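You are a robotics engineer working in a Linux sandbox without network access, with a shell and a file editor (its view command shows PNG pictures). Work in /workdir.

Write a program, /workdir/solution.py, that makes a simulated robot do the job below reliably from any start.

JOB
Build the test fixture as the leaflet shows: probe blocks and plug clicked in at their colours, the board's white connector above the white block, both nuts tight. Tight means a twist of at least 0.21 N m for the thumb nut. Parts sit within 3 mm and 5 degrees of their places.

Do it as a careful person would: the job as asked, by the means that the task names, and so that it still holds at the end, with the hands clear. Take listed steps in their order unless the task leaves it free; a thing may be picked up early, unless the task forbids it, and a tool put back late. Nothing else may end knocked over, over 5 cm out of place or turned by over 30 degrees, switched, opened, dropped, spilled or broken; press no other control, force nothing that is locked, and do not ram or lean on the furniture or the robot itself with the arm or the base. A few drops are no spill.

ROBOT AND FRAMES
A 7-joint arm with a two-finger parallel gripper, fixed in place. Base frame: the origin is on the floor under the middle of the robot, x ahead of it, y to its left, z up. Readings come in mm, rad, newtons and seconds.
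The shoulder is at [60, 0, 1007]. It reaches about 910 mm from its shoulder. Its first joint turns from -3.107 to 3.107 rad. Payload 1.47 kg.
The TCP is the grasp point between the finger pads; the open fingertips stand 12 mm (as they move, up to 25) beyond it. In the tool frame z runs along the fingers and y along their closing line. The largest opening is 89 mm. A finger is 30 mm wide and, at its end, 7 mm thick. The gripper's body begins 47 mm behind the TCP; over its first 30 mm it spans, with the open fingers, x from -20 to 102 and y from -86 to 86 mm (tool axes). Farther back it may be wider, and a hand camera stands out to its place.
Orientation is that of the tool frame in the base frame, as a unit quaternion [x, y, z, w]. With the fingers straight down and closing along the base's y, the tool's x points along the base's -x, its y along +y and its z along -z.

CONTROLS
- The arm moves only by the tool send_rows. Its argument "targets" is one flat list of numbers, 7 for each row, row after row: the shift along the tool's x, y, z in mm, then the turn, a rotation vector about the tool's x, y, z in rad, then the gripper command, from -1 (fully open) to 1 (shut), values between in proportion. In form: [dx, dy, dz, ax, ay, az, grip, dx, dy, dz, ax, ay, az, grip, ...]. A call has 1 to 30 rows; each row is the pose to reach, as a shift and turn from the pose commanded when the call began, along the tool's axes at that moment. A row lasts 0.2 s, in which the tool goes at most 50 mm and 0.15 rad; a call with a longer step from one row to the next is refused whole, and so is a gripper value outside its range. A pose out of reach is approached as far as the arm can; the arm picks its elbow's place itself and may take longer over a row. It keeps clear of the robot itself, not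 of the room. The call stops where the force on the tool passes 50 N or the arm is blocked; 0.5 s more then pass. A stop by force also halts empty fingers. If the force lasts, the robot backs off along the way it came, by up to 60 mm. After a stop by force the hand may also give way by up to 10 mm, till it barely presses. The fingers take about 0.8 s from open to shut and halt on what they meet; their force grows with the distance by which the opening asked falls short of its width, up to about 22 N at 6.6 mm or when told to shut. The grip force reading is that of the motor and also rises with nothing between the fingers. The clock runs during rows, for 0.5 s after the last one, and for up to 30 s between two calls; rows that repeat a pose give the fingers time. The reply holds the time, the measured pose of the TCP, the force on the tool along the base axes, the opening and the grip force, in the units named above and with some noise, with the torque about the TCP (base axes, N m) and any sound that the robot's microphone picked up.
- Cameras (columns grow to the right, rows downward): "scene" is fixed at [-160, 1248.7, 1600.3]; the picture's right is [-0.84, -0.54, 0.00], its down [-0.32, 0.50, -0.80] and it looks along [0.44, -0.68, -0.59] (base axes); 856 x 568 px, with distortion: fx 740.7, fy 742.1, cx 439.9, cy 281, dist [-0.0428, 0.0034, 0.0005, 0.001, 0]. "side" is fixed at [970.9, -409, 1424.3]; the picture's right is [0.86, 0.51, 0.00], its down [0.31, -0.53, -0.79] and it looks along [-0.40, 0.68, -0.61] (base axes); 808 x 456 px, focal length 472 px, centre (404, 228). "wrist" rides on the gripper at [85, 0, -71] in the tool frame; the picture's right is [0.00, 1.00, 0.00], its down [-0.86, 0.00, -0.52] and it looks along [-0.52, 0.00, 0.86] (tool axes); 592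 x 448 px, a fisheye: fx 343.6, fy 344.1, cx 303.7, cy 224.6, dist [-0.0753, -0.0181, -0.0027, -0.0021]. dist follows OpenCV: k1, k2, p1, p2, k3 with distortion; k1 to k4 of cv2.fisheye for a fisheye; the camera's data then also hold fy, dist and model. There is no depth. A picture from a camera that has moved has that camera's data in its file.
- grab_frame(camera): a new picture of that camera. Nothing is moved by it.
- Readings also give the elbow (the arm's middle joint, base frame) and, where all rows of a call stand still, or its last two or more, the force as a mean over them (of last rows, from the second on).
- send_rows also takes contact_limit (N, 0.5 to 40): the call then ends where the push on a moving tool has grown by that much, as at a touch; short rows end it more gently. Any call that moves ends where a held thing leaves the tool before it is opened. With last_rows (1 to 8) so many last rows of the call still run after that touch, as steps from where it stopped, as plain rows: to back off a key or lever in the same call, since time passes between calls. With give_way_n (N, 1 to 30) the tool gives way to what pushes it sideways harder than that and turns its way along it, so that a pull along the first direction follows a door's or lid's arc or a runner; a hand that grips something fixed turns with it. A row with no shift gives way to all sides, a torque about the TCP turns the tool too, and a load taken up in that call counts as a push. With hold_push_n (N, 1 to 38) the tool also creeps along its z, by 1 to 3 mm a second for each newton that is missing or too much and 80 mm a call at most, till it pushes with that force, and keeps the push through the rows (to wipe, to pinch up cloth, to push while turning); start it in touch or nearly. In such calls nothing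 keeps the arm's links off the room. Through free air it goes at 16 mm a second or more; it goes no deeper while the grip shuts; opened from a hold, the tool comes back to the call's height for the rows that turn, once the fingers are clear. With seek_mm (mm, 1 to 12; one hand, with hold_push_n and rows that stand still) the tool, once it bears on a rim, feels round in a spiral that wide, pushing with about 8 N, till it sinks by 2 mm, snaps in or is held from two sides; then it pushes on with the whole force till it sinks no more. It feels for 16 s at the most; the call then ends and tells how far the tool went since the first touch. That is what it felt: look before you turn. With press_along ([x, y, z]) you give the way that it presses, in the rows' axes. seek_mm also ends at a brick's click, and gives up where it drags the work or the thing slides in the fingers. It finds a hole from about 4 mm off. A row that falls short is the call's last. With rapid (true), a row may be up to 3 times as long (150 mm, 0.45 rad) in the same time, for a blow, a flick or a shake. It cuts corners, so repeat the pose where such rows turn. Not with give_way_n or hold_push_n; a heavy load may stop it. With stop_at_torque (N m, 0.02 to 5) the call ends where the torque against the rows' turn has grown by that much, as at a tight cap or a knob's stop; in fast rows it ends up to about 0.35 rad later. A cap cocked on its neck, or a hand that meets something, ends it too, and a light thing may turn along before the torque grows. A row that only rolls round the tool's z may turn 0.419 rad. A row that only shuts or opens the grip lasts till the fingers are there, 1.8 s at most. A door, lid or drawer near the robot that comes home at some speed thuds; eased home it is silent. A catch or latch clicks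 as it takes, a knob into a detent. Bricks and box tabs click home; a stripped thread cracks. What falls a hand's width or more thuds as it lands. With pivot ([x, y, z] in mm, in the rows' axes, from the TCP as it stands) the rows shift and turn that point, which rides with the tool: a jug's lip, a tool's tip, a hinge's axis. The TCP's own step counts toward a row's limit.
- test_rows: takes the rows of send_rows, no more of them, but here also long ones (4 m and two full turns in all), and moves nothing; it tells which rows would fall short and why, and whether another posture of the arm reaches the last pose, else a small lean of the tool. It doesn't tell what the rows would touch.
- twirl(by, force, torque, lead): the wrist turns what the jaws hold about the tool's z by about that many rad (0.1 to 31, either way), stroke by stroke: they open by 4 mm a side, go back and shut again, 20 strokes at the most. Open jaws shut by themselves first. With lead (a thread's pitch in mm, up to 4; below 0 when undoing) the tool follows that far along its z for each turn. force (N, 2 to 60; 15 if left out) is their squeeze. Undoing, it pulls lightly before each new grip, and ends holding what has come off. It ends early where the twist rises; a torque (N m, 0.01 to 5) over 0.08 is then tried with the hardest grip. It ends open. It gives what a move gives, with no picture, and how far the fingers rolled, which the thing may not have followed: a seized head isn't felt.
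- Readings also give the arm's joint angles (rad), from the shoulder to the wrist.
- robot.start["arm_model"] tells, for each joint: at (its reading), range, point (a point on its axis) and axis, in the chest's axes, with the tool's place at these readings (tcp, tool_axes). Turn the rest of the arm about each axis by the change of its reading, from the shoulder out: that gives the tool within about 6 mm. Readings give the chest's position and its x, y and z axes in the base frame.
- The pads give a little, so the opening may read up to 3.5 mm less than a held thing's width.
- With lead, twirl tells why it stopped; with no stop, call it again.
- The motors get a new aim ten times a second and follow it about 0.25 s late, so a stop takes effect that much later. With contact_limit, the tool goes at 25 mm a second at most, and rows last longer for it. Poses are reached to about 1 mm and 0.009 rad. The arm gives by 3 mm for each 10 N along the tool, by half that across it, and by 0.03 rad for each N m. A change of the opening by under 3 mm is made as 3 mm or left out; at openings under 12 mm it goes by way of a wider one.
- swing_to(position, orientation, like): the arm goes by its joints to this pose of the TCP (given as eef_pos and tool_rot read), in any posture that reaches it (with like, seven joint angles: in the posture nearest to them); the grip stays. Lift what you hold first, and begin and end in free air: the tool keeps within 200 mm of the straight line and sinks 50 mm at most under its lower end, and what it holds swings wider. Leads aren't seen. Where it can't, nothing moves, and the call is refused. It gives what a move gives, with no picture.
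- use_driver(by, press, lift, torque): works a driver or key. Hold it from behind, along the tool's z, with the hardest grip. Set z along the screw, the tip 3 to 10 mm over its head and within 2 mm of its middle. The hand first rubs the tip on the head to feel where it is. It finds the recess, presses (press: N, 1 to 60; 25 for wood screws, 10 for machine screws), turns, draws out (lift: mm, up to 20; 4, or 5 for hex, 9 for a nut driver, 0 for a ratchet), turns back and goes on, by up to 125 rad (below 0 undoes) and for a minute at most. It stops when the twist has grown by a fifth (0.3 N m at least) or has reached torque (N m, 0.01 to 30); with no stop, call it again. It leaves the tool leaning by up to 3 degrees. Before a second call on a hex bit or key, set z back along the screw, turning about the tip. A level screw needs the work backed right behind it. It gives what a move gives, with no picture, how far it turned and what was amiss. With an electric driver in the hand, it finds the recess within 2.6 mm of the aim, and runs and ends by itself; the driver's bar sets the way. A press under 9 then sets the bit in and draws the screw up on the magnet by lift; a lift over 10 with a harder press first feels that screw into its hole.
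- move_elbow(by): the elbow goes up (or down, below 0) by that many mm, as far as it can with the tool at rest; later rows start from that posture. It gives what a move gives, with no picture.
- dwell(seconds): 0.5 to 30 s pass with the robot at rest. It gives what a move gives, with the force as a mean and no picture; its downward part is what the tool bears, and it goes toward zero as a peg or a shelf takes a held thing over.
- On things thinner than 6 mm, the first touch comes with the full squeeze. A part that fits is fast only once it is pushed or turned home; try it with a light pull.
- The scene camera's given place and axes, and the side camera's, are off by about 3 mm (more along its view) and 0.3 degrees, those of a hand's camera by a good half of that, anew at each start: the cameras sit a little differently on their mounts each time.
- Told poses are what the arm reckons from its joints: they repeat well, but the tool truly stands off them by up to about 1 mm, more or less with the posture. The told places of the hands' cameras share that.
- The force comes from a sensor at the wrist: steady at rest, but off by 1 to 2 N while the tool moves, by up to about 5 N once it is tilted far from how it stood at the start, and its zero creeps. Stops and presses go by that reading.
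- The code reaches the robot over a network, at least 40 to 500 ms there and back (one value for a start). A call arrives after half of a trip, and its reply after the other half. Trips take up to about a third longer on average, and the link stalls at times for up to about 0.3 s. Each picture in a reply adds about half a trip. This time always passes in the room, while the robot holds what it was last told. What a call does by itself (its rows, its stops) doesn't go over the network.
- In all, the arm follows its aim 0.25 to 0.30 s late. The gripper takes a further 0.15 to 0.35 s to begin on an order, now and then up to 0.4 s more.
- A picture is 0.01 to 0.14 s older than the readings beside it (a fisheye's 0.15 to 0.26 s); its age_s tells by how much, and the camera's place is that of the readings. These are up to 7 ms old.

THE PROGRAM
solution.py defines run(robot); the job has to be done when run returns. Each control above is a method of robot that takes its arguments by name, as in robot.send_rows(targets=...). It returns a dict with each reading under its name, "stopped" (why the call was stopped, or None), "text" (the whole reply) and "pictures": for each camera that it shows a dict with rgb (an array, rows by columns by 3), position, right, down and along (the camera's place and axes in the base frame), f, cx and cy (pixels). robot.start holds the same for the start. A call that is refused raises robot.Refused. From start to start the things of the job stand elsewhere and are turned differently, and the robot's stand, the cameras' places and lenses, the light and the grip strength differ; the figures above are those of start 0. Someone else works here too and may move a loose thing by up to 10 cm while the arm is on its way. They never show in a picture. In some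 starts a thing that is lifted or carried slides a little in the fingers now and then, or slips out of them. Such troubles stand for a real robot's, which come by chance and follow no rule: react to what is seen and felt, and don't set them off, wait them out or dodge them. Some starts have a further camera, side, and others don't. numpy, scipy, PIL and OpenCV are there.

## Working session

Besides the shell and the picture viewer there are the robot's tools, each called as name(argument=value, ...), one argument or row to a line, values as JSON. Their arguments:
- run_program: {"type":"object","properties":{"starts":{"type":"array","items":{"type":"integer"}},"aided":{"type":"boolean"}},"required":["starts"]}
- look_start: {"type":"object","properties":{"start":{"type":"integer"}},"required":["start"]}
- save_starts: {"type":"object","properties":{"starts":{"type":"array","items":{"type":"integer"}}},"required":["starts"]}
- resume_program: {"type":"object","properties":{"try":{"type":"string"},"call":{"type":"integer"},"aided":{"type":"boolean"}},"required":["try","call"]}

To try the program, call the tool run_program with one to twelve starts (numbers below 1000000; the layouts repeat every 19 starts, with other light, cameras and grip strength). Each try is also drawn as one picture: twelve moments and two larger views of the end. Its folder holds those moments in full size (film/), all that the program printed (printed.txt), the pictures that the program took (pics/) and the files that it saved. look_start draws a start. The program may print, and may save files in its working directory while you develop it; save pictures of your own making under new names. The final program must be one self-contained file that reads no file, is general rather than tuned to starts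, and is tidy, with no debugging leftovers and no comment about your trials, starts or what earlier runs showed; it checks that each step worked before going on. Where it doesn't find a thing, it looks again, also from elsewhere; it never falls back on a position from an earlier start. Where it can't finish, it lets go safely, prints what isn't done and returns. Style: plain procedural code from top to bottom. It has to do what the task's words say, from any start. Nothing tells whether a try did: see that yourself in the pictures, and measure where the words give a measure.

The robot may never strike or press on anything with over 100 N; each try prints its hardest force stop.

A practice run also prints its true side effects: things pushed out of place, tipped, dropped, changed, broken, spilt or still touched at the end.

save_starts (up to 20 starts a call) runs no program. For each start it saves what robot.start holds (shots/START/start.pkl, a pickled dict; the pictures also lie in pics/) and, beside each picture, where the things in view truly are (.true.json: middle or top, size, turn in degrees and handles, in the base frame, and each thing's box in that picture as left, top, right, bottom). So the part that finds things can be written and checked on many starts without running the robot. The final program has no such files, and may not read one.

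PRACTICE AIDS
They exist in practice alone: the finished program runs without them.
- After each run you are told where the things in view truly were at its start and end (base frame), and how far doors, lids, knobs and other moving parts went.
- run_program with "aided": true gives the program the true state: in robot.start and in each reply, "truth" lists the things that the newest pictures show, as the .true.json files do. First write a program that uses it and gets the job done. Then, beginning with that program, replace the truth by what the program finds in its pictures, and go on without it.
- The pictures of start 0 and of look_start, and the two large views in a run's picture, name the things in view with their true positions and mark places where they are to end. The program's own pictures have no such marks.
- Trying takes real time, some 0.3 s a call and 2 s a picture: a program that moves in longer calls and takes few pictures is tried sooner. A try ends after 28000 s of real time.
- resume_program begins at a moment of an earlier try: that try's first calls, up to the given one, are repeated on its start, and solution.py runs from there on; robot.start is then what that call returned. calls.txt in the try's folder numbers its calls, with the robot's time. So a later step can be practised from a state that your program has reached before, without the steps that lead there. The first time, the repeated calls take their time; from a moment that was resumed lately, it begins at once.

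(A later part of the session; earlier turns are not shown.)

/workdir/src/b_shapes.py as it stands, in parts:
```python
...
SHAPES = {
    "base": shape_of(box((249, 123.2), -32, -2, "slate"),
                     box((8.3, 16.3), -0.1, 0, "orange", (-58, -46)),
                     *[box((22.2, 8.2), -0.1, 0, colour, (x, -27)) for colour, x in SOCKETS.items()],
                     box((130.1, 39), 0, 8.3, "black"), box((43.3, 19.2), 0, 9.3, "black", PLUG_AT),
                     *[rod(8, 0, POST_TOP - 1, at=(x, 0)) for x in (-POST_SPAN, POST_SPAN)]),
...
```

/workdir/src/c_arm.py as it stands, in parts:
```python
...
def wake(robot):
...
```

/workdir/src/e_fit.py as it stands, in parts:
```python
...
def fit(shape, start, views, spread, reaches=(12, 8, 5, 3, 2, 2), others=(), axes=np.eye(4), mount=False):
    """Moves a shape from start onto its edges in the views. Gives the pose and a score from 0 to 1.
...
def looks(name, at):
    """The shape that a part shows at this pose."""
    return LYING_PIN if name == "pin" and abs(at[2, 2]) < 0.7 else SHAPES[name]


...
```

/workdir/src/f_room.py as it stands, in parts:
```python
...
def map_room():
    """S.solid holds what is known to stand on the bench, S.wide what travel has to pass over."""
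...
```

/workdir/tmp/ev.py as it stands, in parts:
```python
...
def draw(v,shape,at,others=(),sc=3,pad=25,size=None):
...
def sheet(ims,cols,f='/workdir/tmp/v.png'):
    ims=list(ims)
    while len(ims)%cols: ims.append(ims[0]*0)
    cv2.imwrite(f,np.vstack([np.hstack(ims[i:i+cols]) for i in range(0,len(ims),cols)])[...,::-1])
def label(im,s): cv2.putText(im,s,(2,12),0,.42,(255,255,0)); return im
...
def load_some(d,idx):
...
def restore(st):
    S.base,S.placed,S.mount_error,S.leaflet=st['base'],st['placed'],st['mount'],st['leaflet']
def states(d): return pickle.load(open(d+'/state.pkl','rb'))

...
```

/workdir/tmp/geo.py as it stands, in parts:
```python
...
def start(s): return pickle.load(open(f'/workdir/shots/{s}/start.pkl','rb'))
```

run_program(
  starts=[140,175,176,179,181,182,183,185,187,189],
  aided=true,
)

```text
start 140: the program ran to its end; ended at 1328 s after 675 calls; force stops 0; side effects: none; picture: runs/035_start140/film.png
truly, at the start (base frame, mm): fixture base middle [300.0, 506.0, 805.0], turned 0.0 degrees; brown carrier plate middle [570.0, 485.0, 756.0], turned 0.0 degrees; sample board middle [539.0, 601.0, 758.0], turned 17.0 degrees; clear pressure plate middle [0.0, 740.0, 757.0], turned -92.0 degrees; short brass spacer middle [81.0, 497.0, 757.0], turned 145.0 degrees; long black spacer middle [-9.0, 376.0, 760.0], turned -134.0 degrees; locating pin middle [182.0, 390.0, 752.0], turned -162.0 degrees; short brass spacer middle [67.0, 590.0, 751.0], turned 47.0 degrees; long black spacer middle [-67.0, 560.0, 760.0], turned 71.0 degrees; locating pin middle [274.0, 664.0, 752.0], turned -180.0 degrees; red probe block middle [-65.0, 328.0, 759.0], turned 22.0 degrees; yellow probe block middle [213.0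, 317.0, 759.0], turned -119.0 degrees; blue probe block middle [54.0, 408.0, 759.0], turned 17.0 degrees; white probe block middle [30.0, 308.0, 759.0], turned -124.0 degrees; orange coding plug middle [535.0, 308.0, 753.0], turned 105.0 degrees; thumb nut middle [641.0, 354.0, 748.0], turned -46.0 degrees
truly, at the end (base frame, mm): fixture base middle [300.0, 506.0, 805.0], turned 0.0 degrees; brown carrier plate middle [301.0, 506.0, 798.0], turned 0.0 degrees; sample board middle [300.0, 506.0, 824.0], turned 0.0 degrees; clear pressure plate middle [301.0, 506.0, 833.0], turned 180.0 degrees; short brass spacer middle [409.0, 506.0, 783.0], turned 161.0 degrees; long black spacer middle [192.0, 506.0, 822.0], turned -173.0 degrees; locating pin middle [219.0, 506.0, 807.0], turned 124.0 degrees; short brass spacer middle [192.0, 505.0, 783.0], turned 52.0 degrees; long black spacer middle [409.0, 506.0, 822.0], turned 28.0 degrees; locating pin middle [383.0, 506.0, 807.0], turned -123.0 degrees; red probe block middle [249.0, 506.0, 793.0], turned 0.0 degrees; yellow probe block middle [283.0, 506.0, 793.0], turned -180.0 degrees; blue probe block middle [317.0, 506.0, 793.0], turned 180.0 degrees; white probe block middle [351.0, 506.0, 793.0], turned 0.0 degrees; orange coding plug middle [212.0, 460.0, 787.0], turned 0.0 degrees; thumb nut middle [192.0, 506.0, 858.0], turned -27.0 degrees
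the board slipped out of the fingers; trying again
The fixture is built and both nuts are tight.
calls 675 pics 96 time 1327.6 real 1706

start 175: the program ran to its end; ended at 1397 s after 668 calls; force stops 0; side effects: none; picture: runs/035_start175/film.png
truly, at the start (base frame, mm): fixture base middle [650.0, 69.0, 805.0], turned 44.0 degrees; brown carrier plate middle [807.0, -98.0, 756.0], turned -45.0 degrees; sample board middle [892.0, 29.0, 758.0], turned -133.0 degrees; clear pressure plate middle [461.0, 403.0, 757.0], turned -49.0 degrees; short brass spacer middle [639.0, 322.0, 751.0], turned -105.0 degrees; long black spacer middle [589.0, 252.0, 760.0], turned -127.0 degrees; locating pin middle [677.0, 246.0, 752.0], turned -82.0 degrees; short brass spacer middle [612.0, 352.0, 751.0], turned 106.0 degrees; long black spacer middle [327.0, 284.0, 760.0], turned -48.0 degrees; locating pin middle [531.0, 93.0, 752.0], turned 56.0 degrees; red probe block middle [308.0, 203.0, 759.0], turned 173.0 degrees; yellow probe block middle [386.0, 170.0, 759.0], turned 151.0 degrees; blue probe block middle [201.0, 381.0, 759.0], turned 17.0 degrees; white probe block middle [411.0, 266.0, 759.0], turned -49.0 degrees; orange coding plug middle [656.0, -149.0, 753.0], turned -19.0 degrees; thumb nut middle [712.0, -98.0, 748.0], turned -133.0 degrees
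truly, at the end (base frame, mm): fixture base middle [650.0, 69.0, 805.0], turned 44.0 degrees; brown carrier plate middle [650.0, 69.0, 798.0], turned 44.0 degrees; sample board middle [649.0, 69.0, 824.0], turned 44.0 degrees; clear pressure plate middle [650.0, 68.0, 833.0], turned -136.0 degrees; short brass spacer middle [573.0, -6.0, 783.0], turned -122.0 degrees; long black spacer middle [728.0, 144.0, 822.0], turned -143.0 degrees; locating pin middle [709.0, 126.0, 807.0], turned -69.0 degrees; short brass spacer middle [728.0, 144.0, 783.0], turned -107.0 degrees; long black spacer middle [573.0, -7.0, 822.0], turned -96.0 degrees; locating pin middle [591.0, 12.0, 807.0], turned 85.0 degrees; red probe block middle [613.0, 33.0, 793.0], turned -136.0 degrees; yellow probe block middle [638.0, 57.0, 793.0], turned -136.0 degrees; blue probe block middle [662.0, 81.0, 793.0], turned -136.0 degrees; white probe block middle [686.0, 104.0, 793.0], turned -136.0 degrees; orange coding plug middle [619.0, -26.0, 787.0], turned -136.0 degrees; thumb nut middle [727.0, 144.0, 858.0], turned -130.0 degrees
The fixture is built and both nuts are tight.
calls 668 pics 104 time 1397.2 real 1716

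start 176: the program ran to its end; ended at 1532 s after 831 calls; force stops 0; side effects: none; picture: runs/035_start176/film.png
truly, at the start (base frame, mm): fixture base middle [506.0, -100.0, 805.0], turned -90.0 degrees; brown carrier plate middle [451.0, -390.0, 756.0], turned -90.0 degrees; sample board middle [541.0, -390.0, 764.0], turned -90.0 degrees; clear pressure plate middle [712.0, 236.0, 757.0], turned 0.0 degrees; short brass spacer middle [519.0, 178.0, 748.0], turned -84.0 degrees; long black spacer middle [288.0, -48.0, 760.0], turned -64.0 degrees; locating pin middle [339.0, 235.0, 752.0], turned 73.0 degrees; short brass spacer middle [314.0, -109.0, 751.0], turned -11.0 degrees; long black spacer middle [377.0, -114.0, 760.0], turned 107.0 degrees; locating pin middle [604.0, -145.0, 752.0], turned -123.0 degrees; red probe block middle [541.0, 250.0, 759.0], turned 21.0 degrees; yellow probe block middle [421.0, 100.0, 759.0], turned 163.0 degrees; blue probe block middle [403.0, 303.0, 759.0], turned 95.0 degrees; white probe block middle [294.0, 173.0, 759.0], turned -46.0 degrees; orange coding plug middle [297.0, -316.0, 753.0], turned -36.0 degrees; thumb nut middle [324.0, -230.0, 748.0], turned -2.0 degrees
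truly, at the end (base frame, mm): fixture base middle [506.0, -100.0, 805.0], turned -90.0 degrees; brown carrier plate middle [506.0, -100.0, 798.0], turned -90.0 degrees; sample board middle [505.0, -101.0, 824.0], turned -90.0 degrees; clear pressure plate middle [506.0, -100.0, 833.0], turned -90.0 degrees; short brass spacer middle [506.0, -208.0, 783.0], turned 67.0 degrees; long black spacer middle [506.0, 8.0, 822.0], turned -50.0 degrees; locating pin middle [505.0, -182.0, 807.0], turned -62.0 degrees; short brass spacer middle [506.0, 8.0, 783.0], turned 15.0 degrees; long black spacer middle [506.0, -208.0, 822.0], turned 95.0 degrees; locating pin middle [505.0, -18.0, 807.0], turned 161.0 degrees; red probe block middle [506.0, -49.0, 793.0], turned -90.0 degrees; yellow probe block middle [506.0, -83.0, 793.0], turned 90.0 degrees; blue probe block middle [506.0, -117.0, 793.0], turned 90.0 degrees; white probe block middle [506.0, -151.0, 793.0], turned 90.0 degrees; orange coding plug middle [460.0, -12.0, 787.0], turned -89.0 degrees; thumb nut middle [506.0, -208.0, 858.0], turned -15.0 degrees
the blue block slipped out of the fingers; trying again
the blue block slipped out of the fingers; trying again
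The fixture is built and both nuts are tight.
calls 831 pics 135 time 1531.8 real 2055

start 179: the program ran to its end; ended at 1397 s after 687 calls; force stops 0; side effects: none; picture: runs/035_start179/film.png
truly, at the start (base frame, mm): fixture base middle [456.0, -135.0, 805.0], turned 124.0 degrees; brown carrier plate middle [406.0, -440.0, 752.0], turned -93.0 degrees; sample board middle [541.0, -440.0, 764.0], turned -90.0 degrees; clear pressure plate middle [590.0, 174.0, 757.0], turned -111.0 degrees; short brass spacer middle [323.0, 198.0, 751.0], turned -11.0 degrees; long black spacer middle [434.0, 250.0, 748.0], turned 85.0 degrees; locating pin middle [292.0, 22.0, 752.0], turned -22.0 degrees; short brass spacer middle [292.0, -49.0, 751.0], turned -172.0 degrees; long black spacer middle [605.0, -249.0, 760.0], turned 57.0 degrees; locating pin middle [424.0, 108.0, 752.0], turned 91.0 degrees; red probe block middle [384.0, 137.0, 759.0], turned -99.0 degrees; yellow probe block middle [401.0, 53.0, 759.0], turned 20.0 degrees; blue probe block middle [314.0, 291.0, 759.0], turned 143.0 degrees; white probe block middle [315.0, 136.0, 759.0], turned -20.0 degrees; orange coding plug middle [288.0, -270.0, 753.0], turned -6.0 degrees; thumb nut middle [300.0, -385.0, 748.0], turned 76.0 degrees
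truly, at the end (base frame, mm): fixture base middle [456.0, -135.0, 805.0], turned 124.0 degrees; brown carrier plate middle [456.0, -134.0, 798.0], turned -56.0 degrees; sample board middle [456.0, -134.0, 824.0], turned 124.0 degrees; clear pressure plate middle [456.0, -134.0, 833.0], turned 124.0 degrees; short brass spacer middle [517.0, -224.0, 783.0], turned -96.0 degrees; long black spacer middle [396.0, -45.0, 822.0], turned 147.0 degrees; locating pin middle [502.0, -202.0, 807.0], turned -78.0 degrees; short brass spacer middle [396.0, -45.0, 783.0], turned -151.0 degrees; long black spacer middle [516.0, -224.0, 822.0], turned 60.0 degrees; locating pin middle [410.0, -66.0, 807.0], turned 21.0 degrees; red probe block middle [484.0, -177.0, 793.0], turned -56.0 degrees; yellow probe block middle [465.0, -149.0, 793.0], turned 124.0 degrees; blue probe block middle [447.0, -121.0, 793.0], turned 123.0 degrees; white probe block middle [428.0, -93.0, 793.0], turned -56.0 degrees; orange coding plug middle [543.0, -182.0, 787.0], turned -56.0 degrees; thumb nut middle [516.0, -225.0, 858.0], turned 81.0 degrees
the plug is no longer where it was; trying again
the nut slipped out of the fingers; trying again
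The fixture is built and both nuts are tight.
calls 687 pics 105 time 1397.0 real 1826

start 181: the program ran to its end; ended at 3010 s after 1949 calls; force stops 0; side effects: none; picture: runs/035_start181/film.png
truly, at the start (base frame, mm): fixture base middle [478.0, -228.0, 805.0], turned 145.0 degrees; brown carrier plate middle [435.0, -507.0, 756.0], turned -86.0 degrees; sample board middle [541.0, -490.0, 764.0], turned -90.0 degrees; clear pressure plate middle [597.0, 107.0, 757.0], turned 82.0 degrees; short brass spacer middle [469.0, 256.0, 751.0], turned 45.0 degrees; long black spacer middle [408.0, 53.0, 760.0], turned -146.0 degrees; locating pin middle [471.0, -24.0, 758.0], turned 180.0 degrees; short brass spacer middle [350.0, 66.0, 751.0], turned -2.0 degrees; long black spacer middle [644.0, -122.0, 760.0], turned 157.0 degrees; locating pin middle [407.0, 280.0, 752.0], turned -66.0 degrees; red probe block middle [394.0, 116.0, 759.0], turned -5.0 degrees; yellow probe block middle [342.0, -48.0, 759.0], turned 122.0 degrees; blue probe block middle [514.0, 267.0, 759.0], turned -14.0 degrees; white probe block middle [298.0, 29.0, 759.0], turned -152.0 degrees; orange coding plug middle [309.0, -465.0, 753.0], turned 18.0 degrees; thumb nut middle [356.0, -525.0, 748.0], turned -57.0 degrees
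truly, at the end (base frame, mm): fixture base middle [478.0, -228.0, 805.0], turned 145.0 degrees; brown carrier plate middle [478.0, -229.0, 798.0], turned 145.0 degrees; sample board middle [478.0, -228.0, 824.0], turned 145.0 degrees; clear pressure plate middle [478.0, -228.0, 833.0], turned -35.0 degrees; short brass spacer middle [390.0, -167.0, 783.0], turned 19.0 degrees; long black spacer middle [390.0, -166.0, 822.0], turned -179.0 degrees; locating pin middle [411.0, -181.0, 807.0], turned 145.0 degrees; short brass spacer middle [567.0, -290.0, 783.0], turned -58.0 degrees; long black spacer middle [567.0, -290.0, 822.0], turned 165.0 degrees; locating pin middle [545.0, -276.0, 807.0], turned -136.0 degrees; red probe block middle [520.0, -257.0, 793.0], turned 145.0 degrees; yellow probe block middle [492.0, -238.0, 793.0], turned 145.0 degrees; blue probe block middle [464.0, -218.0, 793.0], turned -35.0 degrees; white probe block middle [436.0, -199.0, 793.0], turned 145.0 degrees; orange coding plug middle [576.0, -241.0, 787.0], turned 145.0 degrees; thumb nut middle [389.0, -166.0, 858.0], turned -48.0 degrees
the carrier slipped out of the fingers; trying again
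the pin could not be gripped where it lay; trying again
the hand was held up: fell short; trying again
the pin could not be gripped where it lay; trying again
the pin could not be gripped where it lay; trying again
the pin could not be gripped where it lay; trying again
the pin could not be gripped where it lay; trying again
the pin could not be gripped where it lay; trying again
The fixture is built and both nuts are tight.
calls 1949 pics 463 time 3010.1 real 3787

start 182: the program ran to its end; ended at 1337 s after 631 calls; force stops 0; side effects: none; picture: runs/035_start182/film.png
truly, at the start (base frame, mm): fixture base middle [498.0, 190.0, 805.0], turned 36.0 degrees; brown carrier plate middle [681.0, 41.0, 752.0], turned -55.0 degrees; sample board middle [800.0, 107.0, 764.0], turned -45.0 degrees; clear pressure plate middle [462.0, 499.0, 757.0], turned 147.0 degrees; short brass spacer middle [205.0, 469.0, 751.0], turned -108.0 degrees; long black spacer middle [216.0, 561.0, 760.0], turned -139.0 degrees; locating pin middle [230.0, 595.0, 752.0], turned 133.0 degrees; short brass spacer middle [280.0, 649.0, 751.0], turned -23.0 degrees; long black spacer middle [507.0, 575.0, 760.0], turned 47.0 degrees; locating pin middle [345.0, 365.0, 752.0], turned -160.0 degrees; red probe block middle [232.0, 379.0, 759.0], turned -87.0 degrees; yellow probe block middle [460.0, 335.0, 759.0], turned -37.0 degrees; blue probe block middle [311.0, 420.0, 759.0], turned 78.0 degrees; white probe block middle [372.0, 306.0, 759.0], turned -165.0 degrees; orange coding plug middle [565.0, 11.0, 753.0], turned -151.0 degrees; thumb nut middle [602.0, -59.0, 748.0], turned 147.0 degrees
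truly, at the end (base frame, mm): fixture base middle [498.0, 190.0, 805.0], turned 36.0 degrees; brown carrier plate middle [498.0, 190.0, 798.0], turned 36.0 degrees; sample board middle [499.0, 190.0, 824.0], turned 36.0 degrees; clear pressure plate middle [497.0, 189.0, 833.0], turned -145.0 degrees; short brass spacer middle [586.0, 253.0, 783.0], turned -161.0 degrees; long black spacer middle [410.0, 127.0, 822.0], turned 167.0 degrees; locating pin middle [431.0, 142.0, 807.0], turned 93.0 degrees; short brass spacer middle [410.0, 126.0, 783.0], turned -166.0 degrees; long black spacer middle [586.0, 253.0, 822.0], turned -29.0 degrees; locating pin middle [564.0, 238.0, 807.0], turned 175.0 degrees; red probe block middle [456.0, 160.0, 793.0], turned -144.0 degrees; yellow probe block middle [484.0, 180.0, 793.0], turned 36.0 degrees; blue probe block middle [512.0, 200.0, 793.0], turned -144.0 degrees; white probe block middle [539.0, 219.0, 793.0], turned 36.0 degrees; orange coding plug middle [453.0, 101.0, 787.0], turned -144.0 degrees; thumb nut middle [410.0, 127.0, 858.0], turned 127.0 degrees
The fixture is built and both nuts are tight.
calls 631 pics 92 time 1337.3 real 1766

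start 183: the program ran to its end; ended at 1332 s after 632 calls; force stops 0; side effects: none; picture: runs/035_start183/film.png
truly, at the start (base frame, mm): fixture base middle [506.0, 429.0, 805.0], turned -54.0 degrees; brown carrier plate middle [609.0, 83.0, 750.0], turned -34.0 degrees; sample board middle [694.0, 213.0, 764.0], turned -45.0 degrees; clear pressure plate middle [380.0, 701.0, 757.0], turned -133.0 degrees; short brass spacer middle [82.0, 500.0, 751.0], turned 81.0 degrees; long black spacer middle [39.0, 623.0, 760.0], turned -117.0 degrees; locating pin middle [195.0, 344.0, 752.0], turned 166.0 degrees; short brass spacer middle [247.0, 671.0, 751.0], turned -53.0 degrees; long black spacer middle [217.0, 700.0, 760.0], turned 112.0 degrees; locating pin middle [375.0, 342.0, 752.0], turned -147.0 degrees; red probe block middle [154.0, 439.0, 759.0], turned 180.0 degrees; yellow probe block middle [242.0, 317.0, 759.0], turned 39.0 degrees; blue probe block middle [112.0, 549.0, 759.0], turned 1.0 degrees; white probe block middle [269.0, 401.0, 759.0], turned 129.0 degrees; orange coding plug middle [359.0, 225.0, 753.0], turned -89.0 degrees; thumb nut middle [459.0, 183.0, 748.0], turned -11.0 degrees
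truly, at the end (base frame, mm): fixture base middle [506.0, 429.0, 805.0], turned -54.0 degrees; brown carrier plate middle [506.0, 429.0, 798.0], turned 126.0 degrees; sample board middle [506.0, 429.0, 824.0], turned -54.0 degrees; clear pressure plate middle [506.0, 429.0, 833.0], turned -54.0 degrees; short brass spacer middle [570.0, 341.0, 783.0], turned -19.0 degrees; long black spacer middle [443.0, 516.0, 822.0], turned -151.0 degrees; locating pin middle [554.0, 362.0, 807.0], turned -133.0 degrees; short brass spacer middle [443.0, 517.0, 783.0], turned -63.0 degrees; long black spacer middle [569.0, 341.0, 822.0], turned 69.0 degrees; locating pin middle [458.0, 495.0, 807.0], turned -66.0 degrees; red probe block middle [476.0, 470.0, 793.0], turned 126.0 degrees; yellow probe block middle [496.0, 442.0, 793.0], turned -54.0 degrees; blue probe block middle [516.0, 415.0, 793.0], turned 126.0 degrees; white probe block middle [536.0, 387.0, 793.0], turned 126.0 degrees; orange coding plug middle [417.0, 473.0, 787.0], turned 126.0 degrees; thumb nut middle [570.0, 341.0, 858.0], turned -33.0 degrees
The fixture is built and both nuts are tight.
calls 632 pics 93 time 1331.7 real 1625

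start 185: the program ran to its end; ended at 1301 s after 691 calls; force stops 0; side effects: none; picture: runs/035_start185/film.png
truly, at the start (base frame, mm): fixture base middle [447.0, -221.0, 805.0], turned -176.0 degrees; brown carrier plate middle [451.0, -440.0, 756.0], turned -90.0 degrees; sample board middle [576.0, -431.0, 763.0], turned -108.0 degrees; clear pressure plate middle [651.0, 230.0, 757.0], turned 103.0 degrees; short brass spacer middle [639.0, -22.0, 751.0], turned 12.0 degrees; long black spacer middle [562.0, 135.0, 760.0], turned 44.0 degrees; locating pin middle [312.0, 52.0, 752.0], turned 45.0 degrees; short brass spacer middle [332.0, 266.0, 751.0], turned -140.0 degrees; long black spacer middle [378.0, -81.0, 760.0], turned -96.0 degrees; locating pin middle [431.0, 308.0, 752.0], turned 163.0 degrees; red probe block middle [550.0, 87.0, 759.0], turned 107.0 degrees; yellow probe block middle [365.0, 71.0, 759.0], turned 102.0 degrees; blue probe block middle [308.0, 141.0, 759.0], turned -175.0 degrees; white probe block middle [554.0, -42.0, 759.0], turned 9.0 degrees; orange coding plug middle [277.0, -326.0, 753.0], turned -133.0 degrees; thumb nut middle [358.0, -417.0, 748.0], turned 127.0 degrees
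truly, at the end (base frame, mm): fixture base middle [447.0, -221.0, 805.0], turned -176.0 degrees; brown carrier plate middle [447.0, -221.0, 798.0], turned 4.0 degrees; sample board middle [447.0, -221.0, 824.0], turned -176.0 degrees; clear pressure plate middle [447.0, -222.0, 833.0], turned 4.0 degrees; short brass spacer middle [554.0, -213.0, 783.0], turned -74.0 degrees; long black spacer middle [339.0, -228.0, 822.0], turned -19.0 degrees; locating pin middle [529.0, -215.0, 807.0], turned 34.0 degrees; short brass spacer middle [339.0, -229.0, 783.0], turned 176.0 degrees; long black spacer middle [555.0, -214.0, 822.0], turned -101.0 degrees; red probe block middle [498.0, -218.0, 793.0], turned 4.0 degrees; yellow probe block middle [464.0, -220.0, 793.0], turned -176.0 degrees; blue probe block middle [430.0, -222.0, 793.0], turned -176.0 degrees; white probe block middle [396.0, -225.0, 793.0], turned 4.0 degrees; orange coding plug middle [531.0, -169.0, 787.0], turned 4.0 degrees; thumb nut middle [339.0, -229.0, 858.0], turned 111.0 degrees; thumb nut middle [555.0, -213.0, 858.0], turned 139.0 degrees
the brass spacer is no longer where it was; trying again
The fixture is built and both nuts are tight.
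calls 691 pics 102 time 1300.5 real 1631

start 187: the program ran to its end; ended at 1277 s after 663 calls; force stops 0; side effects: none; picture: runs/035_start187/film.png
truly, at the start (base frame, mm): fixture base middle [501.0, 337.0, 805.0], turned 149.0 degrees; brown carrier plate middle [665.0, 114.0, 756.0], turned -45.0 degrees; sample board middle [741.0, 185.0, 764.0], turned 130.0 degrees; clear pressure plate middle [340.0, 643.0, 757.0], turned 132.0 degrees; short brass spacer middle [282.0, 392.0, 751.0], turned 114.0 degrees; long black spacer middle [126.0, 518.0, 760.0], turned 162.0 degrees; locating pin middle [326.0, 336.0, 752.0], turned -7.0 degrees; short brass spacer middle [76.0, 567.0, 751.0], turned -8.0 degrees; long black spacer middle [218.0, 595.0, 766.0], turned 120.0 degrees; locating pin middle [449.0, 511.0, 752.0], turned -136.0 degrees; red probe block middle [155.0, 452.0, 759.0], turned -27.0 degrees; yellow probe block middle [371.0, 238.0, 759.0], turned 48.0 degrees; blue probe block middle [184.0, 560.0, 759.0], turned 134.0 degrees; white probe block middle [238.0, 440.0, 759.0], turned 143.0 degrees; orange coding plug middle [440.0, 197.0, 753.0], turned -103.0 degrees; thumb nut middle [674.0, -9.0, 748.0], turned 61.0 degrees
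truly, at the end (base frame, mm): fixture base middle [501.0, 337.0, 805.0], turned 149.0 degrees; brown carrier plate middle [502.0, 338.0, 798.0], turned -31.0 degrees; sample board middle [501.0, 338.0, 824.0], turned 148.0 degrees; clear pressure plate middle [502.0, 337.0, 833.0], turned -32.0 degrees; short brass spacer middle [594.0, 282.0, 783.0], turned 38.0 degrees; long black spacer middle [594.0, 282.0, 822.0], turned 96.0 degrees; locating pin middle [571.0, 295.0, 807.0], turned -98.0 degrees; short brass spacer middle [409.0, 394.0, 783.0], turned -40.0 degrees; long black spacer middle [409.0, 394.0, 822.0], turned 88.0 degrees; locating pin middle [431.0, 381.0, 807.0], turned 163.0 degrees; red probe block middle [545.0, 311.0, 793.0], turned 149.0 degrees; yellow probe block middle [516.0, 329.0, 793.0], turned 149.0 degrees; blue probe block middle [487.0, 346.0, 793.0], turned -31.0 degrees; white probe block middle [458.0, 364.0, 793.0], turned -31.0 degrees; orange coding plug middle [600.0, 331.0, 787.0], turned -31.0 degrees; thumb nut middle [409.0, 394.0, 858.0], turned 75.0 degrees
the red block is no longer where it was; trying again
The fixture is built and both nuts are tight.
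calls 663 pics 100 time 1276.8 real 1625

start 189: the program ran to its end; ended at 1347 s after 653 calls; force stops 0; side effects: none; picture: runs/035_start189/film.png
truly, at the start (base frame, mm): fixture base middle [387.0, -141.0, 805.0], turned 7.0 degrees; brown carrier plate middle [424.0, -408.0, 754.0], turned -92.0 degrees; sample board middle [573.0, -375.0, 760.0], turned 119.0 degrees; clear pressure plate middle [581.0, 268.0, 757.0], turned 88.0 degrees; short brass spacer middle [450.0, 357.0, 751.0], turned -53.0 degrees; long black spacer middle [662.0, -143.0, 760.0], turned -173.0 degrees; locating pin middle [564.0, -110.0, 752.0], turned 166.0 degrees; short brass spacer middle [484.0, -30.0, 751.0], turned 91.0 degrees; long black spacer middle [657.0, 190.0, 760.0], turned -173.0 degrees; locating pin middle [617.0, 108.0, 752.0], turned 127.0 degrees; red probe block middle [426.0, 265.0, 759.0], turned 123.0 degrees; yellow probe block middle [362.0, 3.0, 759.0], turned -44.0 degrees; blue probe block middle [337.0, 300.0, 759.0], turned 81.0 degrees; white probe block middle [330.0, 81.0, 759.0], turned -26.0 degrees; orange coding plug middle [291.0, -269.0, 753.0], turned 141.0 degrees; thumb nut middle [351.0, -305.0, 748.0], turned 27.0 degrees
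truly, at the end (base frame, mm): fixture base middle [387.0, -141.0, 805.0], turned 8.0 degrees; brown carrier plate middle [387.0, -140.0, 798.0], turned 7.0 degrees; sample board middle [386.0, -140.0, 824.0], turned 7.0 degrees; clear pressure plate middle [386.0, -141.0, 833.0], turned 8.0 degrees; short brass spacer middle [280.0, -154.0, 783.0], turned -180.0 degrees; long black spacer middle [494.0, -126.0, 822.0], turned -136.0 degrees; locating pin middle [468.0, -130.0, 807.0], turned 174.0 degrees; short brass spacer middle [494.0, -126.0, 783.0], turned 66.0 degrees; long black spacer middle [280.0, -155.0, 822.0], turned 132.0 degrees; red probe block middle [336.0, -147.0, 793.0], turned 8.0 degrees; yellow probe block middle [370.0, -143.0, 793.0], turned 7.0 degrees; blue probe block middle [403.0, -139.0, 793.0], turned -173.0 degrees; white probe block middle [437.0, -134.0, 793.0], turned -173.0 degrees; orange coding plug middle [305.0, -198.0, 787.0], turned -172.0 degrees; thumb nut middle [494.0, -127.0, 858.0], turned 26.0 degrees; thumb nut middle [280.0, -155.0, 858.0], turned -101.0 degrees
The fixture is built and both nuts are tight.
calls 653 pics 97 time 1347.0 real 1662
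```

```bash
cd /workdir; cp -r src tmp/src_035; grep -n "located pin\|STAGE\|DRAWN\|free spot\|set down\|!! \|plan cost\|== done" runs/035_start181/log.txt | sed 's/  */ /g' | awk '/done carrier/{f=1} f' | cut -c1-150 | head -75
```

```text
98:[371 533s] == done carrier
100:[378 543s] located pin [407.98 278.99 752.49] err [ 0.98 -1.01 0.49] tilt 0/0 dyaw 0.0 
101:[378 543s] plan cost 2.3 w 14/30 tip [ 0. 0. -3.] lean 0 spin 0.1 t 0.7
108:[402 578s] == done pin
125:[567 778s] located pin [ 266.17 -801.46 746.84] err [-278.83 -525.46 -60.16] tilt 90/0 dyaw 0.0 
128:[596 818s] free spot [534. 301.9 740. ]
132:[603 844s] !! DRAWN F [ 0.6 -0.7 -1.2] w 0.0 [ 252.6 -760.7 804.6]
135:[618 864s] located pin [ 262.19 -801.49 746.84] err [-282.81 -525.49 -60.16] tilt 90/0 dyaw 0.0 fallen
138:[649 906s] free spot [530. 301.9 740. ]
141:[653 922s] !! ease the hand was held up: fell short
142:[653 922s] !! travel the hand was held up: fell short
143:[653 922s] !! draw_out the hand was held up: fell short
155:[754 1051s] located pin [493.82 400.03 746.83] err [ 22.82 424.03 -11.17] tilt 90/0 dyaw 0.0 fallen
158:[790 1099s] free spot [530. 301.9 740. ]
162:[798 1130s] !! DRAWN F [ 0.6 -0.6 -0.6] w 0.0 [496.9 356.5 804.7]
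176:[921 1288s] located pin [286.24 403.37 746.86] err [-184.76 427.37 -11.14] tilt 90/0 dyaw 0.0 fallen
179:[957 1336s] free spot [530. 301.9 740. ]
183:[965 1368s] !! DRAWN F [ 0.7 -0.7 -0.3] w 0.0 [312.4 370. 807.4]
186:[980 1388s] located pin [281.77 401.63 746.85] err [-189.23 425.63 -11.15] tilt 90/0 dyaw 0.0 fallen
189:[1015 1435s] free spot [530. 301.9 740. ]
193:[1023 1467s] !! DRAWN F [ 0.5 -0.6 -0.1] w 0.0 [309.2 369. 807.1]
221:[1268 1774s] located pin [ 539.91 -557.41 752.97] err [ -5.09 -281.41 -54.03] tilt 90/0 dyaw 0.0 fallen
224:[1305 1821s] free spot [530. 301.9 740. ]
228:[1311 1845s] !! DRAWN F [ 1.1 -0.7 -0.9] w 0.0 [ 505.6 -547.7 832.4]
235:[1363 1918s] !! UNWOUND [ 2.88 -0.82 -0.67 2.63 -0.51 1.24 0.5 ] [ 1.46 0.21 0.04 1.57 -0.01 1.36 0.01]
236:[1364 1923s] !! travel the arm stopped on its way: fell short
237:[1367 1930s] !! UNWOUND [ 0.48 1.15 2.12 2.45 -0.89 1.55 0.96] [ 1.46 0.21 0.05 1.57 -0.01 1.36 0.01]
238:[1376 1943s] !! UNWOUND [ 2.85 -0.81 -0.65 2.63 -0.48 1.25 0.33] [ 1.47 0.21 0.03 1.57 -0.01 1.36 0. ]
239:[1377 1948s] !! travel the arm stopped on its way: fell short
240:[1380 1955s] !! UNWOUND [ 0.58 1.12 2.07 2.4 -0.91 1.55 1.1 ] [ 1.47 0.21 0.04 1.57 -0.01 1.36 0.01]
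254:[1506 2116s] located pin [ 503.43 -544.03 752.74] err [ -41.57 -268.03 -54.26] tilt 90/0 dyaw 0.0 fallen
257:[1543 2163s] free spot [530. 301.9 740. ]
261:[1550 2188s] !! DRAWN F [ 1. -0.5 -0.9] w 0.0 [ 463.9 -527.8 829. ]
275:[1673 2341s] located pin [471.46 -25.2 756.84] err [ 0.46 -1.2 -1.16] tilt 0/0 dyaw 0.0 fallen
276:[1673 2341s] plan cost 2.3 w 14/30 tip [ 0. 0. -3.] lean 0 spin 0.0 t 0.5
283:[1701 2378s] == done pin
286:[1708 2386s] plan cost 1.7 w 50/66 tip [ -0. 0. -19.9] lean 0 spin 2.4 t 1.4
293:[1737 2428s] == done board
296:[1743 2436s] plan cost 1.3 w 18/34 tip [0. 0. 4.5] lean 0 spin -0.5 t 0.4
304:[1769 2469s] == done black spacer
307:[1775 2477s] plan cost 1.3 w 18/34 tip [0. 0. 4.5] lean 0 spin 0.1 t 0.1
315:[1804 2514s] == done black spacer
318:[1810 2521s] plan cost 1.2 w 56/72 tip [0. 0. 1.5] lean 0 spin 1.2 t 0.6
326:[1838 2564s] == done clear plate
329:[1845 2572s] plan cost 1.5 w 30/46 tip [ 0. 0. -6.] lean 0 spin 0.1 t 0.3
344:[1892 2785s] == done nut
347:[1899 2792s] plan cost 1.5 w 30/46 tip [ 0. 0. -6.] lean 0 spin -0.0 t 0.1
362:[1946 3006s] == done nut
```

```bash
cd /workdir && python tmp/sl.py runs/035_start181 107 126; cat src/e_fit.py | sed -n '/^def guesses/,$p'; grep -n "SURE\|LIES\|TUMBLES" -A2 src/b_shapes.py | head -40
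```

```text
107 [402 578s] == done pin
108 [408 585s] look [472. -25.] 2
109 [415 593s] look [ 533. -558.] 2
110 [421 599s] look [ 510. -435.] 2
111 [428 605s] look [ 430. -550.] 2
112 [435 612s] look [ 428. -435.] 2
113 [466 646s] survey 9
114 [474 662s] look [960. 145.] 2
115 [480 669s] look [1002. -48.] 2
116 [488 680s] look [ 540. -556.] 2
117 [496 690s] look [ 426. -431.] 2
118 [503 700s] look [472. -25.] 2
119 [509 708s] look [ 375. -174.] 2
120 [515 716s] look [ 478. -229.] 2
121 [522 724s] look [ 386. -165.] 2
122 [558 764s] survey 11
123 [567 778s] look [ 262. -799.] 2
124 [567 778s] located pin [ 266.17 -801.46 746.84] err [-278.83 -525.46 -60.16] tilt 90/0 dyaw 0.0 
125 [567 778s] plan None
126 [596 818s] survey 9
def guesses(name, views, middle, half, floor, rests):
    """Poses on a floor at which a part's paint shows in about its outline, each with a merit."""
    step = 4.0 if name in PLATES or name == "base" else 2.0
    grid, found = flat_grid(middle, half, step), []
    for rest in rests:
        lying = pose(turn=rest)
        shape = looks(name, lying)
        lying[2, 3] = floor - carry(lying, shape.points)[:, 2].min()
        outline = carry(lying, (shape.solids[0] if abs(lying[2, 2]) > 0.5 else shape).points)
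        count = 1 if name in ROUND and rest == STANDING else 12 if np.ptp(outline[:, 0]) < 100 else 30
        for paint in shape.solids[0].paints:
            plan = from_above(views, paint, grid, np.percentile(outline[:, 2], 70))
            best, yaws = np.zeros((2, *plan.shape), np.float32)
            for yaw in np.arange(count) * np.pi / count:
                answer = cv2.filter2D(plan, -1, stencil(carry(pose(turn=yaw * UP), outline)[:, :2], step))
                yaws[answer > best] = yaw
                best = np.maximum(best, answer)
            for row, column in np.argwhere((best > 0.2) & (best == cv2.dilate(best, np.ones((11, 11))))):
                found.append((best[row, column], pose((*grid[row, column], 0), yaws[row, column] * UP) @ lying))
    return found


def best_views(views, place, count):
    """The views that show a place from nearest."""
    showing = [view for view in views if sample(view.open, project(view, [[place]]))[0, 0] > 0.5]
    return sorted(showing, key=lambda view: norm(eye(view)[:3, 3] - place))[:count]


def transformer_shows(board, views):
    """Whether the views show yellow in the middle of a board, as they do when it is the right way up."""
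    middle = carry(board, list(product(range(-10, 11, 2), range(-8, 9, 2), [-11])))
    return any(sample(paint_of(view, "yellow"), project(view, middle)[None]).mean() > 0.15 for view in views)


def find(name, views, guessed, loose=False, others=()):
    """Where a part may be, as (pose, score), the likeliest first. A loose one need not lie level."""
    found = []
    spread, reaches = (20, 20, 4, 0.004, 0.004, 0.3), (8, 5, 3, 2, 2)
    if loose or name in PLATES:
        spread = (20, 20, 12, 0.15, 0.15, 0.3)
    if loose or name in PLATES or name == "base":
        reaches = (20, 14, 10, 6, 4, 3, 2, 2)
    for _, guess in sorted(guessed, key=lambda guess: -guess[0])[:24 if loose else 10]:
        showing = best_views(views, guess[:3, 3], 3)
        for half_turn in (0, np.pi) if name in ("base", "board") else (0,):
            if showing:
                start = guess @ pose(turn=half_turn * UP)
                at, score = fit(looks(name, start), start, showing, spread, reaches, others)
                if name != "board" or transformer_shows(at, showing) == (at[2, 2] > 0):
                    found.append((at, score + 0.2 * (looks(name, start) is LYING_PIN)))  # its outline is faint
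    found.sort(key=lambda hit: -hit[1])
    return [hit for k, hit in enumerate(found)
            if all(norm(gap(hit[0], other[0])[0][:2]) > 16 for other in found[:k])]


def other_side(name):
    """The half turn that puts a part's body back onto itself upside down."""
    body = SHAPES[name].solids[0]
    return pose((0, 0, body.low + body.high), OVERTURNED)


def right_way_up(name, part, views):
    """Of a part's pose and the one with its body turned over, the one that suits the views and the room."""
    if name not in TELLTALES:
        return part @ pose(turn=OVERTURNED) if part[2, 2] < 0 and name != "board" else part
    *ranges, paint = TELLTALES[name]
    body, points = SHAPES[name].solids[0], np.array(list(product(*ranges)), float)

    def merit(at):
        shown = [sample(paint_of(view, paint) * (1 - covered(view, [body], at, 1)),
                        project(view, carry(at, points))[None]).mean() for view in views]
        return np.mean(shown) - np.mean(heights_over(S.solid, carry(at, points)) < -3) + 0.05 * at[2, 2]
    return max(part, part @ other_side(name), key=merit)


def refit(name, part, views):
    """A loose part's pose, fitted to more views. One that about rests on the table is put right on it."""
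    nearest_up = part[:3, np.abs(part[2, :3]).argmax()]
    tilt = np.cross(nearest_up * np.sign(nearest_up[2]), UP)
    level = nudged(part, turn=tilt) if norm(tilt) < 0.12 and name not in PLATES else part
    foot = carry(level, SHAPES[name].points)[:, 2].min() - TABLE
    start, play = (raised(level, -foot), 0.2) if foot < 4 else (part, 2)
    upright = name not in PLATES and np.abs(start[2, :3]).max() > 0.9999
    turn = 0.002 if upright else 0.02
    return fit(looks(name, start), start, views, (3, 3, play, turn, turn, 0.05), (4, 3, 2, 2), fixture())[0]
94:LIES = {"brass spacer": (ON_END,), "black spacer": (ON_END,)}
95:TUMBLES = {**LIES, **dict.fromkeys(("plug", *BLOCKS), (ON_SIDE, ON_END)), "pin": (ON_END,),
96-           "nut": (ON_END, (0, np.pi / 4, 0), (0, -np.pi / 4, 0)),
97-           "board": (OVERTURNED,), "clear plate": (OVERTURNED,)}
--
104:SURE = {"carrier": 0.55, "board": 0.55, "plug": 0.58, "white block": 0.76, "nut": 0.75, "pin": 0.7,
105-        "black spacer": 0.72, "clear plate": 0.72}
106-
```

```bash
cd /workdir && cat > tmp/t52.py <<'E'
exec(open('/workdir/tmp/ev.py').read())
from geo import start
wake(SimpleNamespace(start=start(0)))
d='runs/035_start181'; ims=[]
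for st in [x for x in states(d) if x['what']=='located' and x['name']=='pin']:
    restore(st); map_room(); views=[x['v'] for x in load_some(d,[st['pic']-1,st['pic']])]
    sc=fit(looks('pin',st['part']),st['part'],views,(1,1,1,.02,.02,.05),(3,2))[1]
    print(st['pic'],st['part'][:3,3],round(sc,2))
    for v in views: ims.append(label(draw(v,SHAPES['pin'],st['part'],pad=35,size=200),f"{st['pic']} {sc:.2f}"))
sheet(ims,6)
E
python tmp/t52.py
```

```text
58 [407.98 278.99 752.49] 0.98
111 [ 266.17 -801.46  746.84] 0.54
125 [ 262.19 -801.49  746.84] 0.58
165 [493.82 400.03 746.83] 0.43
214 [286.24 403.37 746.86] 0.48
230 [281.77 401.63 746.85] 0.52
317 [ 539.91 -557.41  752.97] 0.48
378 [ 503.43 -544.03  752.74] 0.47
427 [471.46 -25.2  756.84] 0.66
```

View /workdir/tmp/v.png

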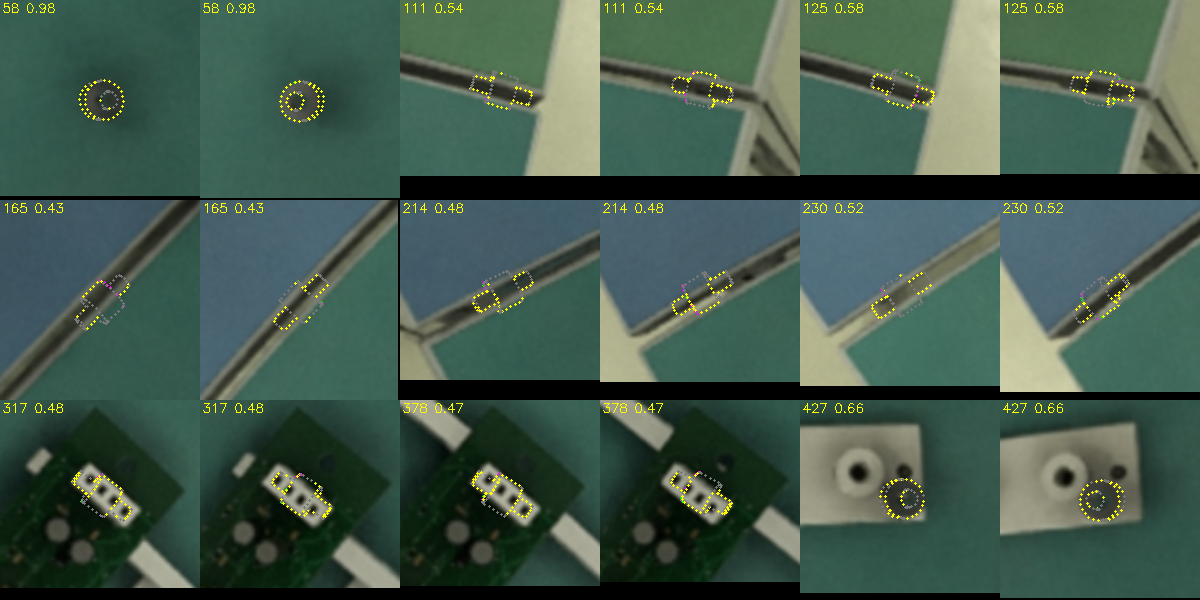

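```bash
cd /workdir && sed -n '1,/^def guesses/p' src/e_fit.py; grep -n -i "pin" src/b_shapes.py; sed -n '/^def paint_of/,/^def /p;/^def tints/,/^def /p' src/d_see.py
```

```text
# ---------------------------------------------------------------- fitting shapes to pictures

def hidden(points, eye_place, solid):
    """Which points the solid hides from an eye; all in the solid's frame."""
    depth = solid.offsets - 0.2 - points @ solid.normals.T
    rate = (eye_place - points) @ solid.normals.T + 1e-9
    enters = np.where(rate < 0, depth / rate, 0).max(1)
    leaves = np.where(rate > 0, depth / rate, 1).min(1)
    return np.maximum(enters, 0) < leaves


def edges_in(view, shape, at, reach, others):
    """Looks for the shape's visible edges within reach pixels of where the pose puts them.

    Gives the edge points, the pixels by which a shift of each moves its edge outward, the
    pixels by which the picture's edge lies farther out, a weight and whether the paint agrees."""
    eye_place = eye(view)[:3, 3]
    local_eye = carry(inverse(at), eye_place)
    facing = [((local_eye - shape.points) * face).sum(1) > 0 for face in shape.faces]
    painted = np.array([bool(solid.paints) for solid in shape.solids])[shape.owner]
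    rim = (facing[0] != facing[1]) & painted
    keep = rim | (reach < 3.5) & (facing[0] | facing[1]) & (shape.sharp | (facing[0] != facing[1]))
    places = carry(at, shape.points)
    keep &= sample(view.frame, project(view, places)[None])[0] > 0.9
    blockers = [(solid, at, k) for k, solid in enumerate(shape.solids)]
    blockers += [(solid, where, -1) for other, where in others for solid in other.solids]
    blockers += [(solid, tool_of(view), -1) for solid in view.hand] if view.on_hand else []
    for solid, where, k in blockers:
        through = k == 0 and np.array([other.hole for other in shape.solids])[shape.owner]
        test = np.flatnonzero(keep & (shape.owner != k) & ~np.asarray(through))
        if not solid.hole and solid.paints != ["clear"] and solid.high - solid.low > 0.5:
            back = inverse(where)
            keep[test] = ~hidden(carry(back, places[test]), carry(back, eye_place), solid)
    places, rim, owner = places[keep], rim[keep], shape.owner[keep]
    if not len(places):
        return places, places, *np.zeros((3, 0))

    pixels = project(view, places)
    slopes = (project(view, places[:, None] + 0.1 * np.eye(3)) - pixels[:, None]) / 0.1
    along = np.einsum("nk,nkp->np", shape.ways[keep] @ at[:3, :3].T, slopes)
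    out = np.einsum("nk,nkp->np", sum(shape.faces)[keep] @ at[:3, :3].T, slopes)
    stretch = norm(along) / norm(slopes[:, :, 0])
    along /= norm(along)[:, None] + 1e-9
    across = along[:, ::-1] * [1, -1]
    across *= np.where((across * out).sum(1) < 0, -1, 1)[:, None]
    steps = np.arange(-reach - 2.5, reach + 2.6, 0.5)
    lines = pixels[:, None] + steps[:, None] * across[:, None]
    colour = sum(sample(view.image, lines + side * along[:, None]) for side in (-1, 0, 1)) / 3
    contrast = norm(colour[:, 6:-4] - colour[:, 4:-6])
    change = np.zeros_like(contrast)
    for k, solid in enumerate(shape.solids):
        own = rim & (owner == k)
        for name in solid.paints if own.any() else ():
            paint = sample(paint_of(view, name), lines[own])
            inside = np.maximum(paint[:, :-10], paint[:, 2:-8])
            change[own] = np.maximum(change[own], inside - np.minimum(paint[:, 8:-2], paint[:, 10:]))
    steps = steps[5:-5]
    peak = (contrast[:, 1:-1] >= contrast[:, :-2]) & (contrast[:, 1:-1] > contrast[:, 2:])
    merit = np.sqrt(contrast) * (0.1 + change) * np.exp(-0.5 * (steps / reach) ** 2)
    best = (merit[:, 1:-1] * peak).argmax(1) + 1
    before, top, after = (contrast[np.arange(len(best)), best + k] for k in (-1, 0, 1))
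    offset = steps[best] + 0.25 * np.clip((before - after) / (before - 2 * top + after - 1e-6), -1, 1)
    change = change[np.arange(len(best)), best] * peak.any(1)
    weight = np.clip(top / 6 - 0.4, 0, 1) * peak.any(1) * np.minimum(stretch, 1)
    weight *= np.maximum(change, 0.4 if reach < 3.5 else 0.05)
    agrees = np.where(rim, np.clip(2 * change, 0, 1) * np.exp(-0.5 * (offset / 1.1) ** 2), np.nan)
    return places, np.einsum("np,nkp->nk", across, slopes), offset, weight, agrees


def fit(shape, start, views, spread, reaches=(12, 8, 5, 3, 2, 2), others=(), axes=np.eye(4), mount=False):
    """Moves a shape from start onto its edges in the views. Gives the pose and a score from 0 to 1.

    spread is how far it is expected to shift along and turn about the axes. With mount, the
    wrist camera's seat on the hand is fitted too."""
    at, turned = start, axes[:3, :3]
    spread = np.r_[spread, MOUNT_SPREAD if mount else np.full(6, 1e-9)]
    for reach in reaches:
        rows, agrees = [], []
        for view in views:
            places, slopes, offset, weight, agree = edges_in(view, shape, at, reach, others)
            lens = eye(view)
            rows.append(np.c_[slopes @ turned, np.cross(places - at[:3, 3], slopes) @ turned,
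                              -slopes @ lens[:3, :3], -np.cross(places - lens[:3, 3], slopes) @ lens[:3, :3],
                              offset, weight])
            agrees += list(agree[~np.isnan(agree)])
        rows = np.vstack(rows)
        jacobian, offset, weight = rows[:, :12] * spread, rows[:, 12], rows[:, 13]
        shift, turn = gap(start, at)
        moved = np.r_[shift @ turned, turn @ turned, S.mount_error[:3, 3], turn_of(S.mount_error)] / spread
        moved[6:] *= mount
        step, tolerance = np.zeros(12), 0.25 * reach
        for _ in range(4):
            trust = weight / (1 + ((offset - jacobian @ step) / tolerance) ** 2) / (2 * tolerance) ** 2
            step = np.linalg.solve(jacobian.T * trust @ jacobian + np.eye(12), jacobian.T @ (trust * offset) - moved)
        step *= spread
        at = nudged(at, turned @ step[:3], turned @ step[3:6])
        if mount:
            S.mount_error = S.mount_error @ pose(step[6:9], step[9:])
    return at, np.sum(agrees) / max(len(agrees), 20)


def flat_grid(middle, half, step):
    ticks = np.arange(-half, half + step / 2, step)
    return np.stack(np.meshgrid(np.float32(middle[0] + ticks), np.float32(middle[1] + ticks), copy=False), -1)


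def from_above(views, paint, grid, height):
    """A map of where the paint shows at this height, mostly from the steepest views."""
    total, weights = np.zeros((2, *grid.shape[:2]), np.float32)
    for view in views:
        lens = eye(view)[:3, 3]
        rows, columns = (np.flatnonzero(np.abs(ticks - at) < 1.1 * (lens[2] - height))
                         for ticks, at in ((grid[:, 0, 1], lens[1]), (grid[0, :, 0], lens[0])))
        if len(rows) and len(columns):
            window = np.ix_(rows, columns)
            places = np.dstack([grid[window], np.full(grid[window].shape[:2], height)])
            pixels = project(view, places)
            weight = sample(view.open, pixels) * ((lens[2] - height) / norm(places - lens)) ** 12
            total[window] += weight * sample(paint_of(view, paint), pixels)
            weights[window] += weight
    return total / (weights + 1e-3)


def stencil(outline, step):
    """A filter that answers to paint inside an outline and none just outside."""
    size = int(np.abs(outline).max() / step) + 6
    inside = np.zeros((2 * size + 1, 2 * size + 1), np.uint8)
    cv2.fillConvexPoly(inside, cv2.convexHull(np.int32(16 * (outline / step + size))), 1, shift=4)
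    border = (cv2.distanceTransform(1 - inside, cv2.DIST_L2, 3) < 5) - inside
    return np.float32(inside / inside.sum() - border / border.sum())


def looks(name, at):
    """The shape that a part shows at this pose."""
    return LYING_PIN if name == "pin" and abs(at[2, 2]) < 0.7 else SHAPES[name]


def guesses(name, views, middle, half, floor, rests):
64:BASE_HEIGHT, POST_SPAN, POST_TOP, PIN_SPAN, PLUG_AT = 32, 108, 98, 82, (-88, -46)
78:                        *holes(6.4, PIN_SPAN, -4, 4, "brown"), *holes(9.1, POST_SPAN, -4, 4, "brown")),
79:    "pin": shape_of(rod(13.7, 4.9, 5, "grey steel"), rod(13.7, -5, 4.9), rod(6, -12.5, 12.5)),
80:    "board": shape_of(box((183.5, 49.3), -12, -10.4, "green"), *holes(6.8, PIN_SPAN, -12, -10.4, "green"),
88:LYING_PIN = shape_of(rod(12, -5, 5, "grey steel"), rod(5.5, -12.2, 12.2, "grey steel"))  # the part of it that shines
90:ROUND = ("brass spacer", "pin", "black spacer", "nut")
95:TUMBLES = {**LIES, **dict.fromkeys(("plug", *BLOCKS), (ON_SIDE, ON_END)), "pin": (ON_END,),
104:SURE = {"carrier": 0.55, "board": 0.55, "plug": 0.58, "white block": 0.76, "nut": 0.75, "pin": 0.7,
113:    "pin": ((0, 14, 0, -5, 5, 0),),
128:    *[("pin", (x, 0, 35)) for x in (-PIN_SPAN, PIN_SPAN)],
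135:ENTRY = {**dict.fromkeys(CLICKS, 10), "brass spacer": 98, "carrier": 76, "pin": 7.5, "board": 7.5,
def tints(image):
    """Brightness, redness and blueness, as logarithms."""
    red, green, blue = np.moveaxis(np.log(image + 6.0), -1, 0)
    return np.stack([(red + green + blue) / 3, red - green, blue - green], -1)


def teal(tint):
def paint_of(view, name):
    """How well each pixel matches the paint of this name, from 0 to 1."""
    if name not in view.paints:
        hue, depth, bright = np.float32(view.colour)
        match = np.zeros_like(hue)
        for (middle, spread), depths, brights in PAINTS[name]:
            inside = np.minimum.reduce([
                (spread - np.abs((hue - middle + 180) % 360 - 180)) / 10,
                (depth - depths[0]) / 0.08, (depths[1] - depth) / 0.08,
                (bright - brights[0]) / 0.2, (brights[1] - bright) / 0.2])
            match = np.maximum(match, np.clip(inside + 0.5, 0, 1))
        view.paints[name] = np.uint8(255 * match)
    return view.paints[name] * np.float32(1 / 255)
```

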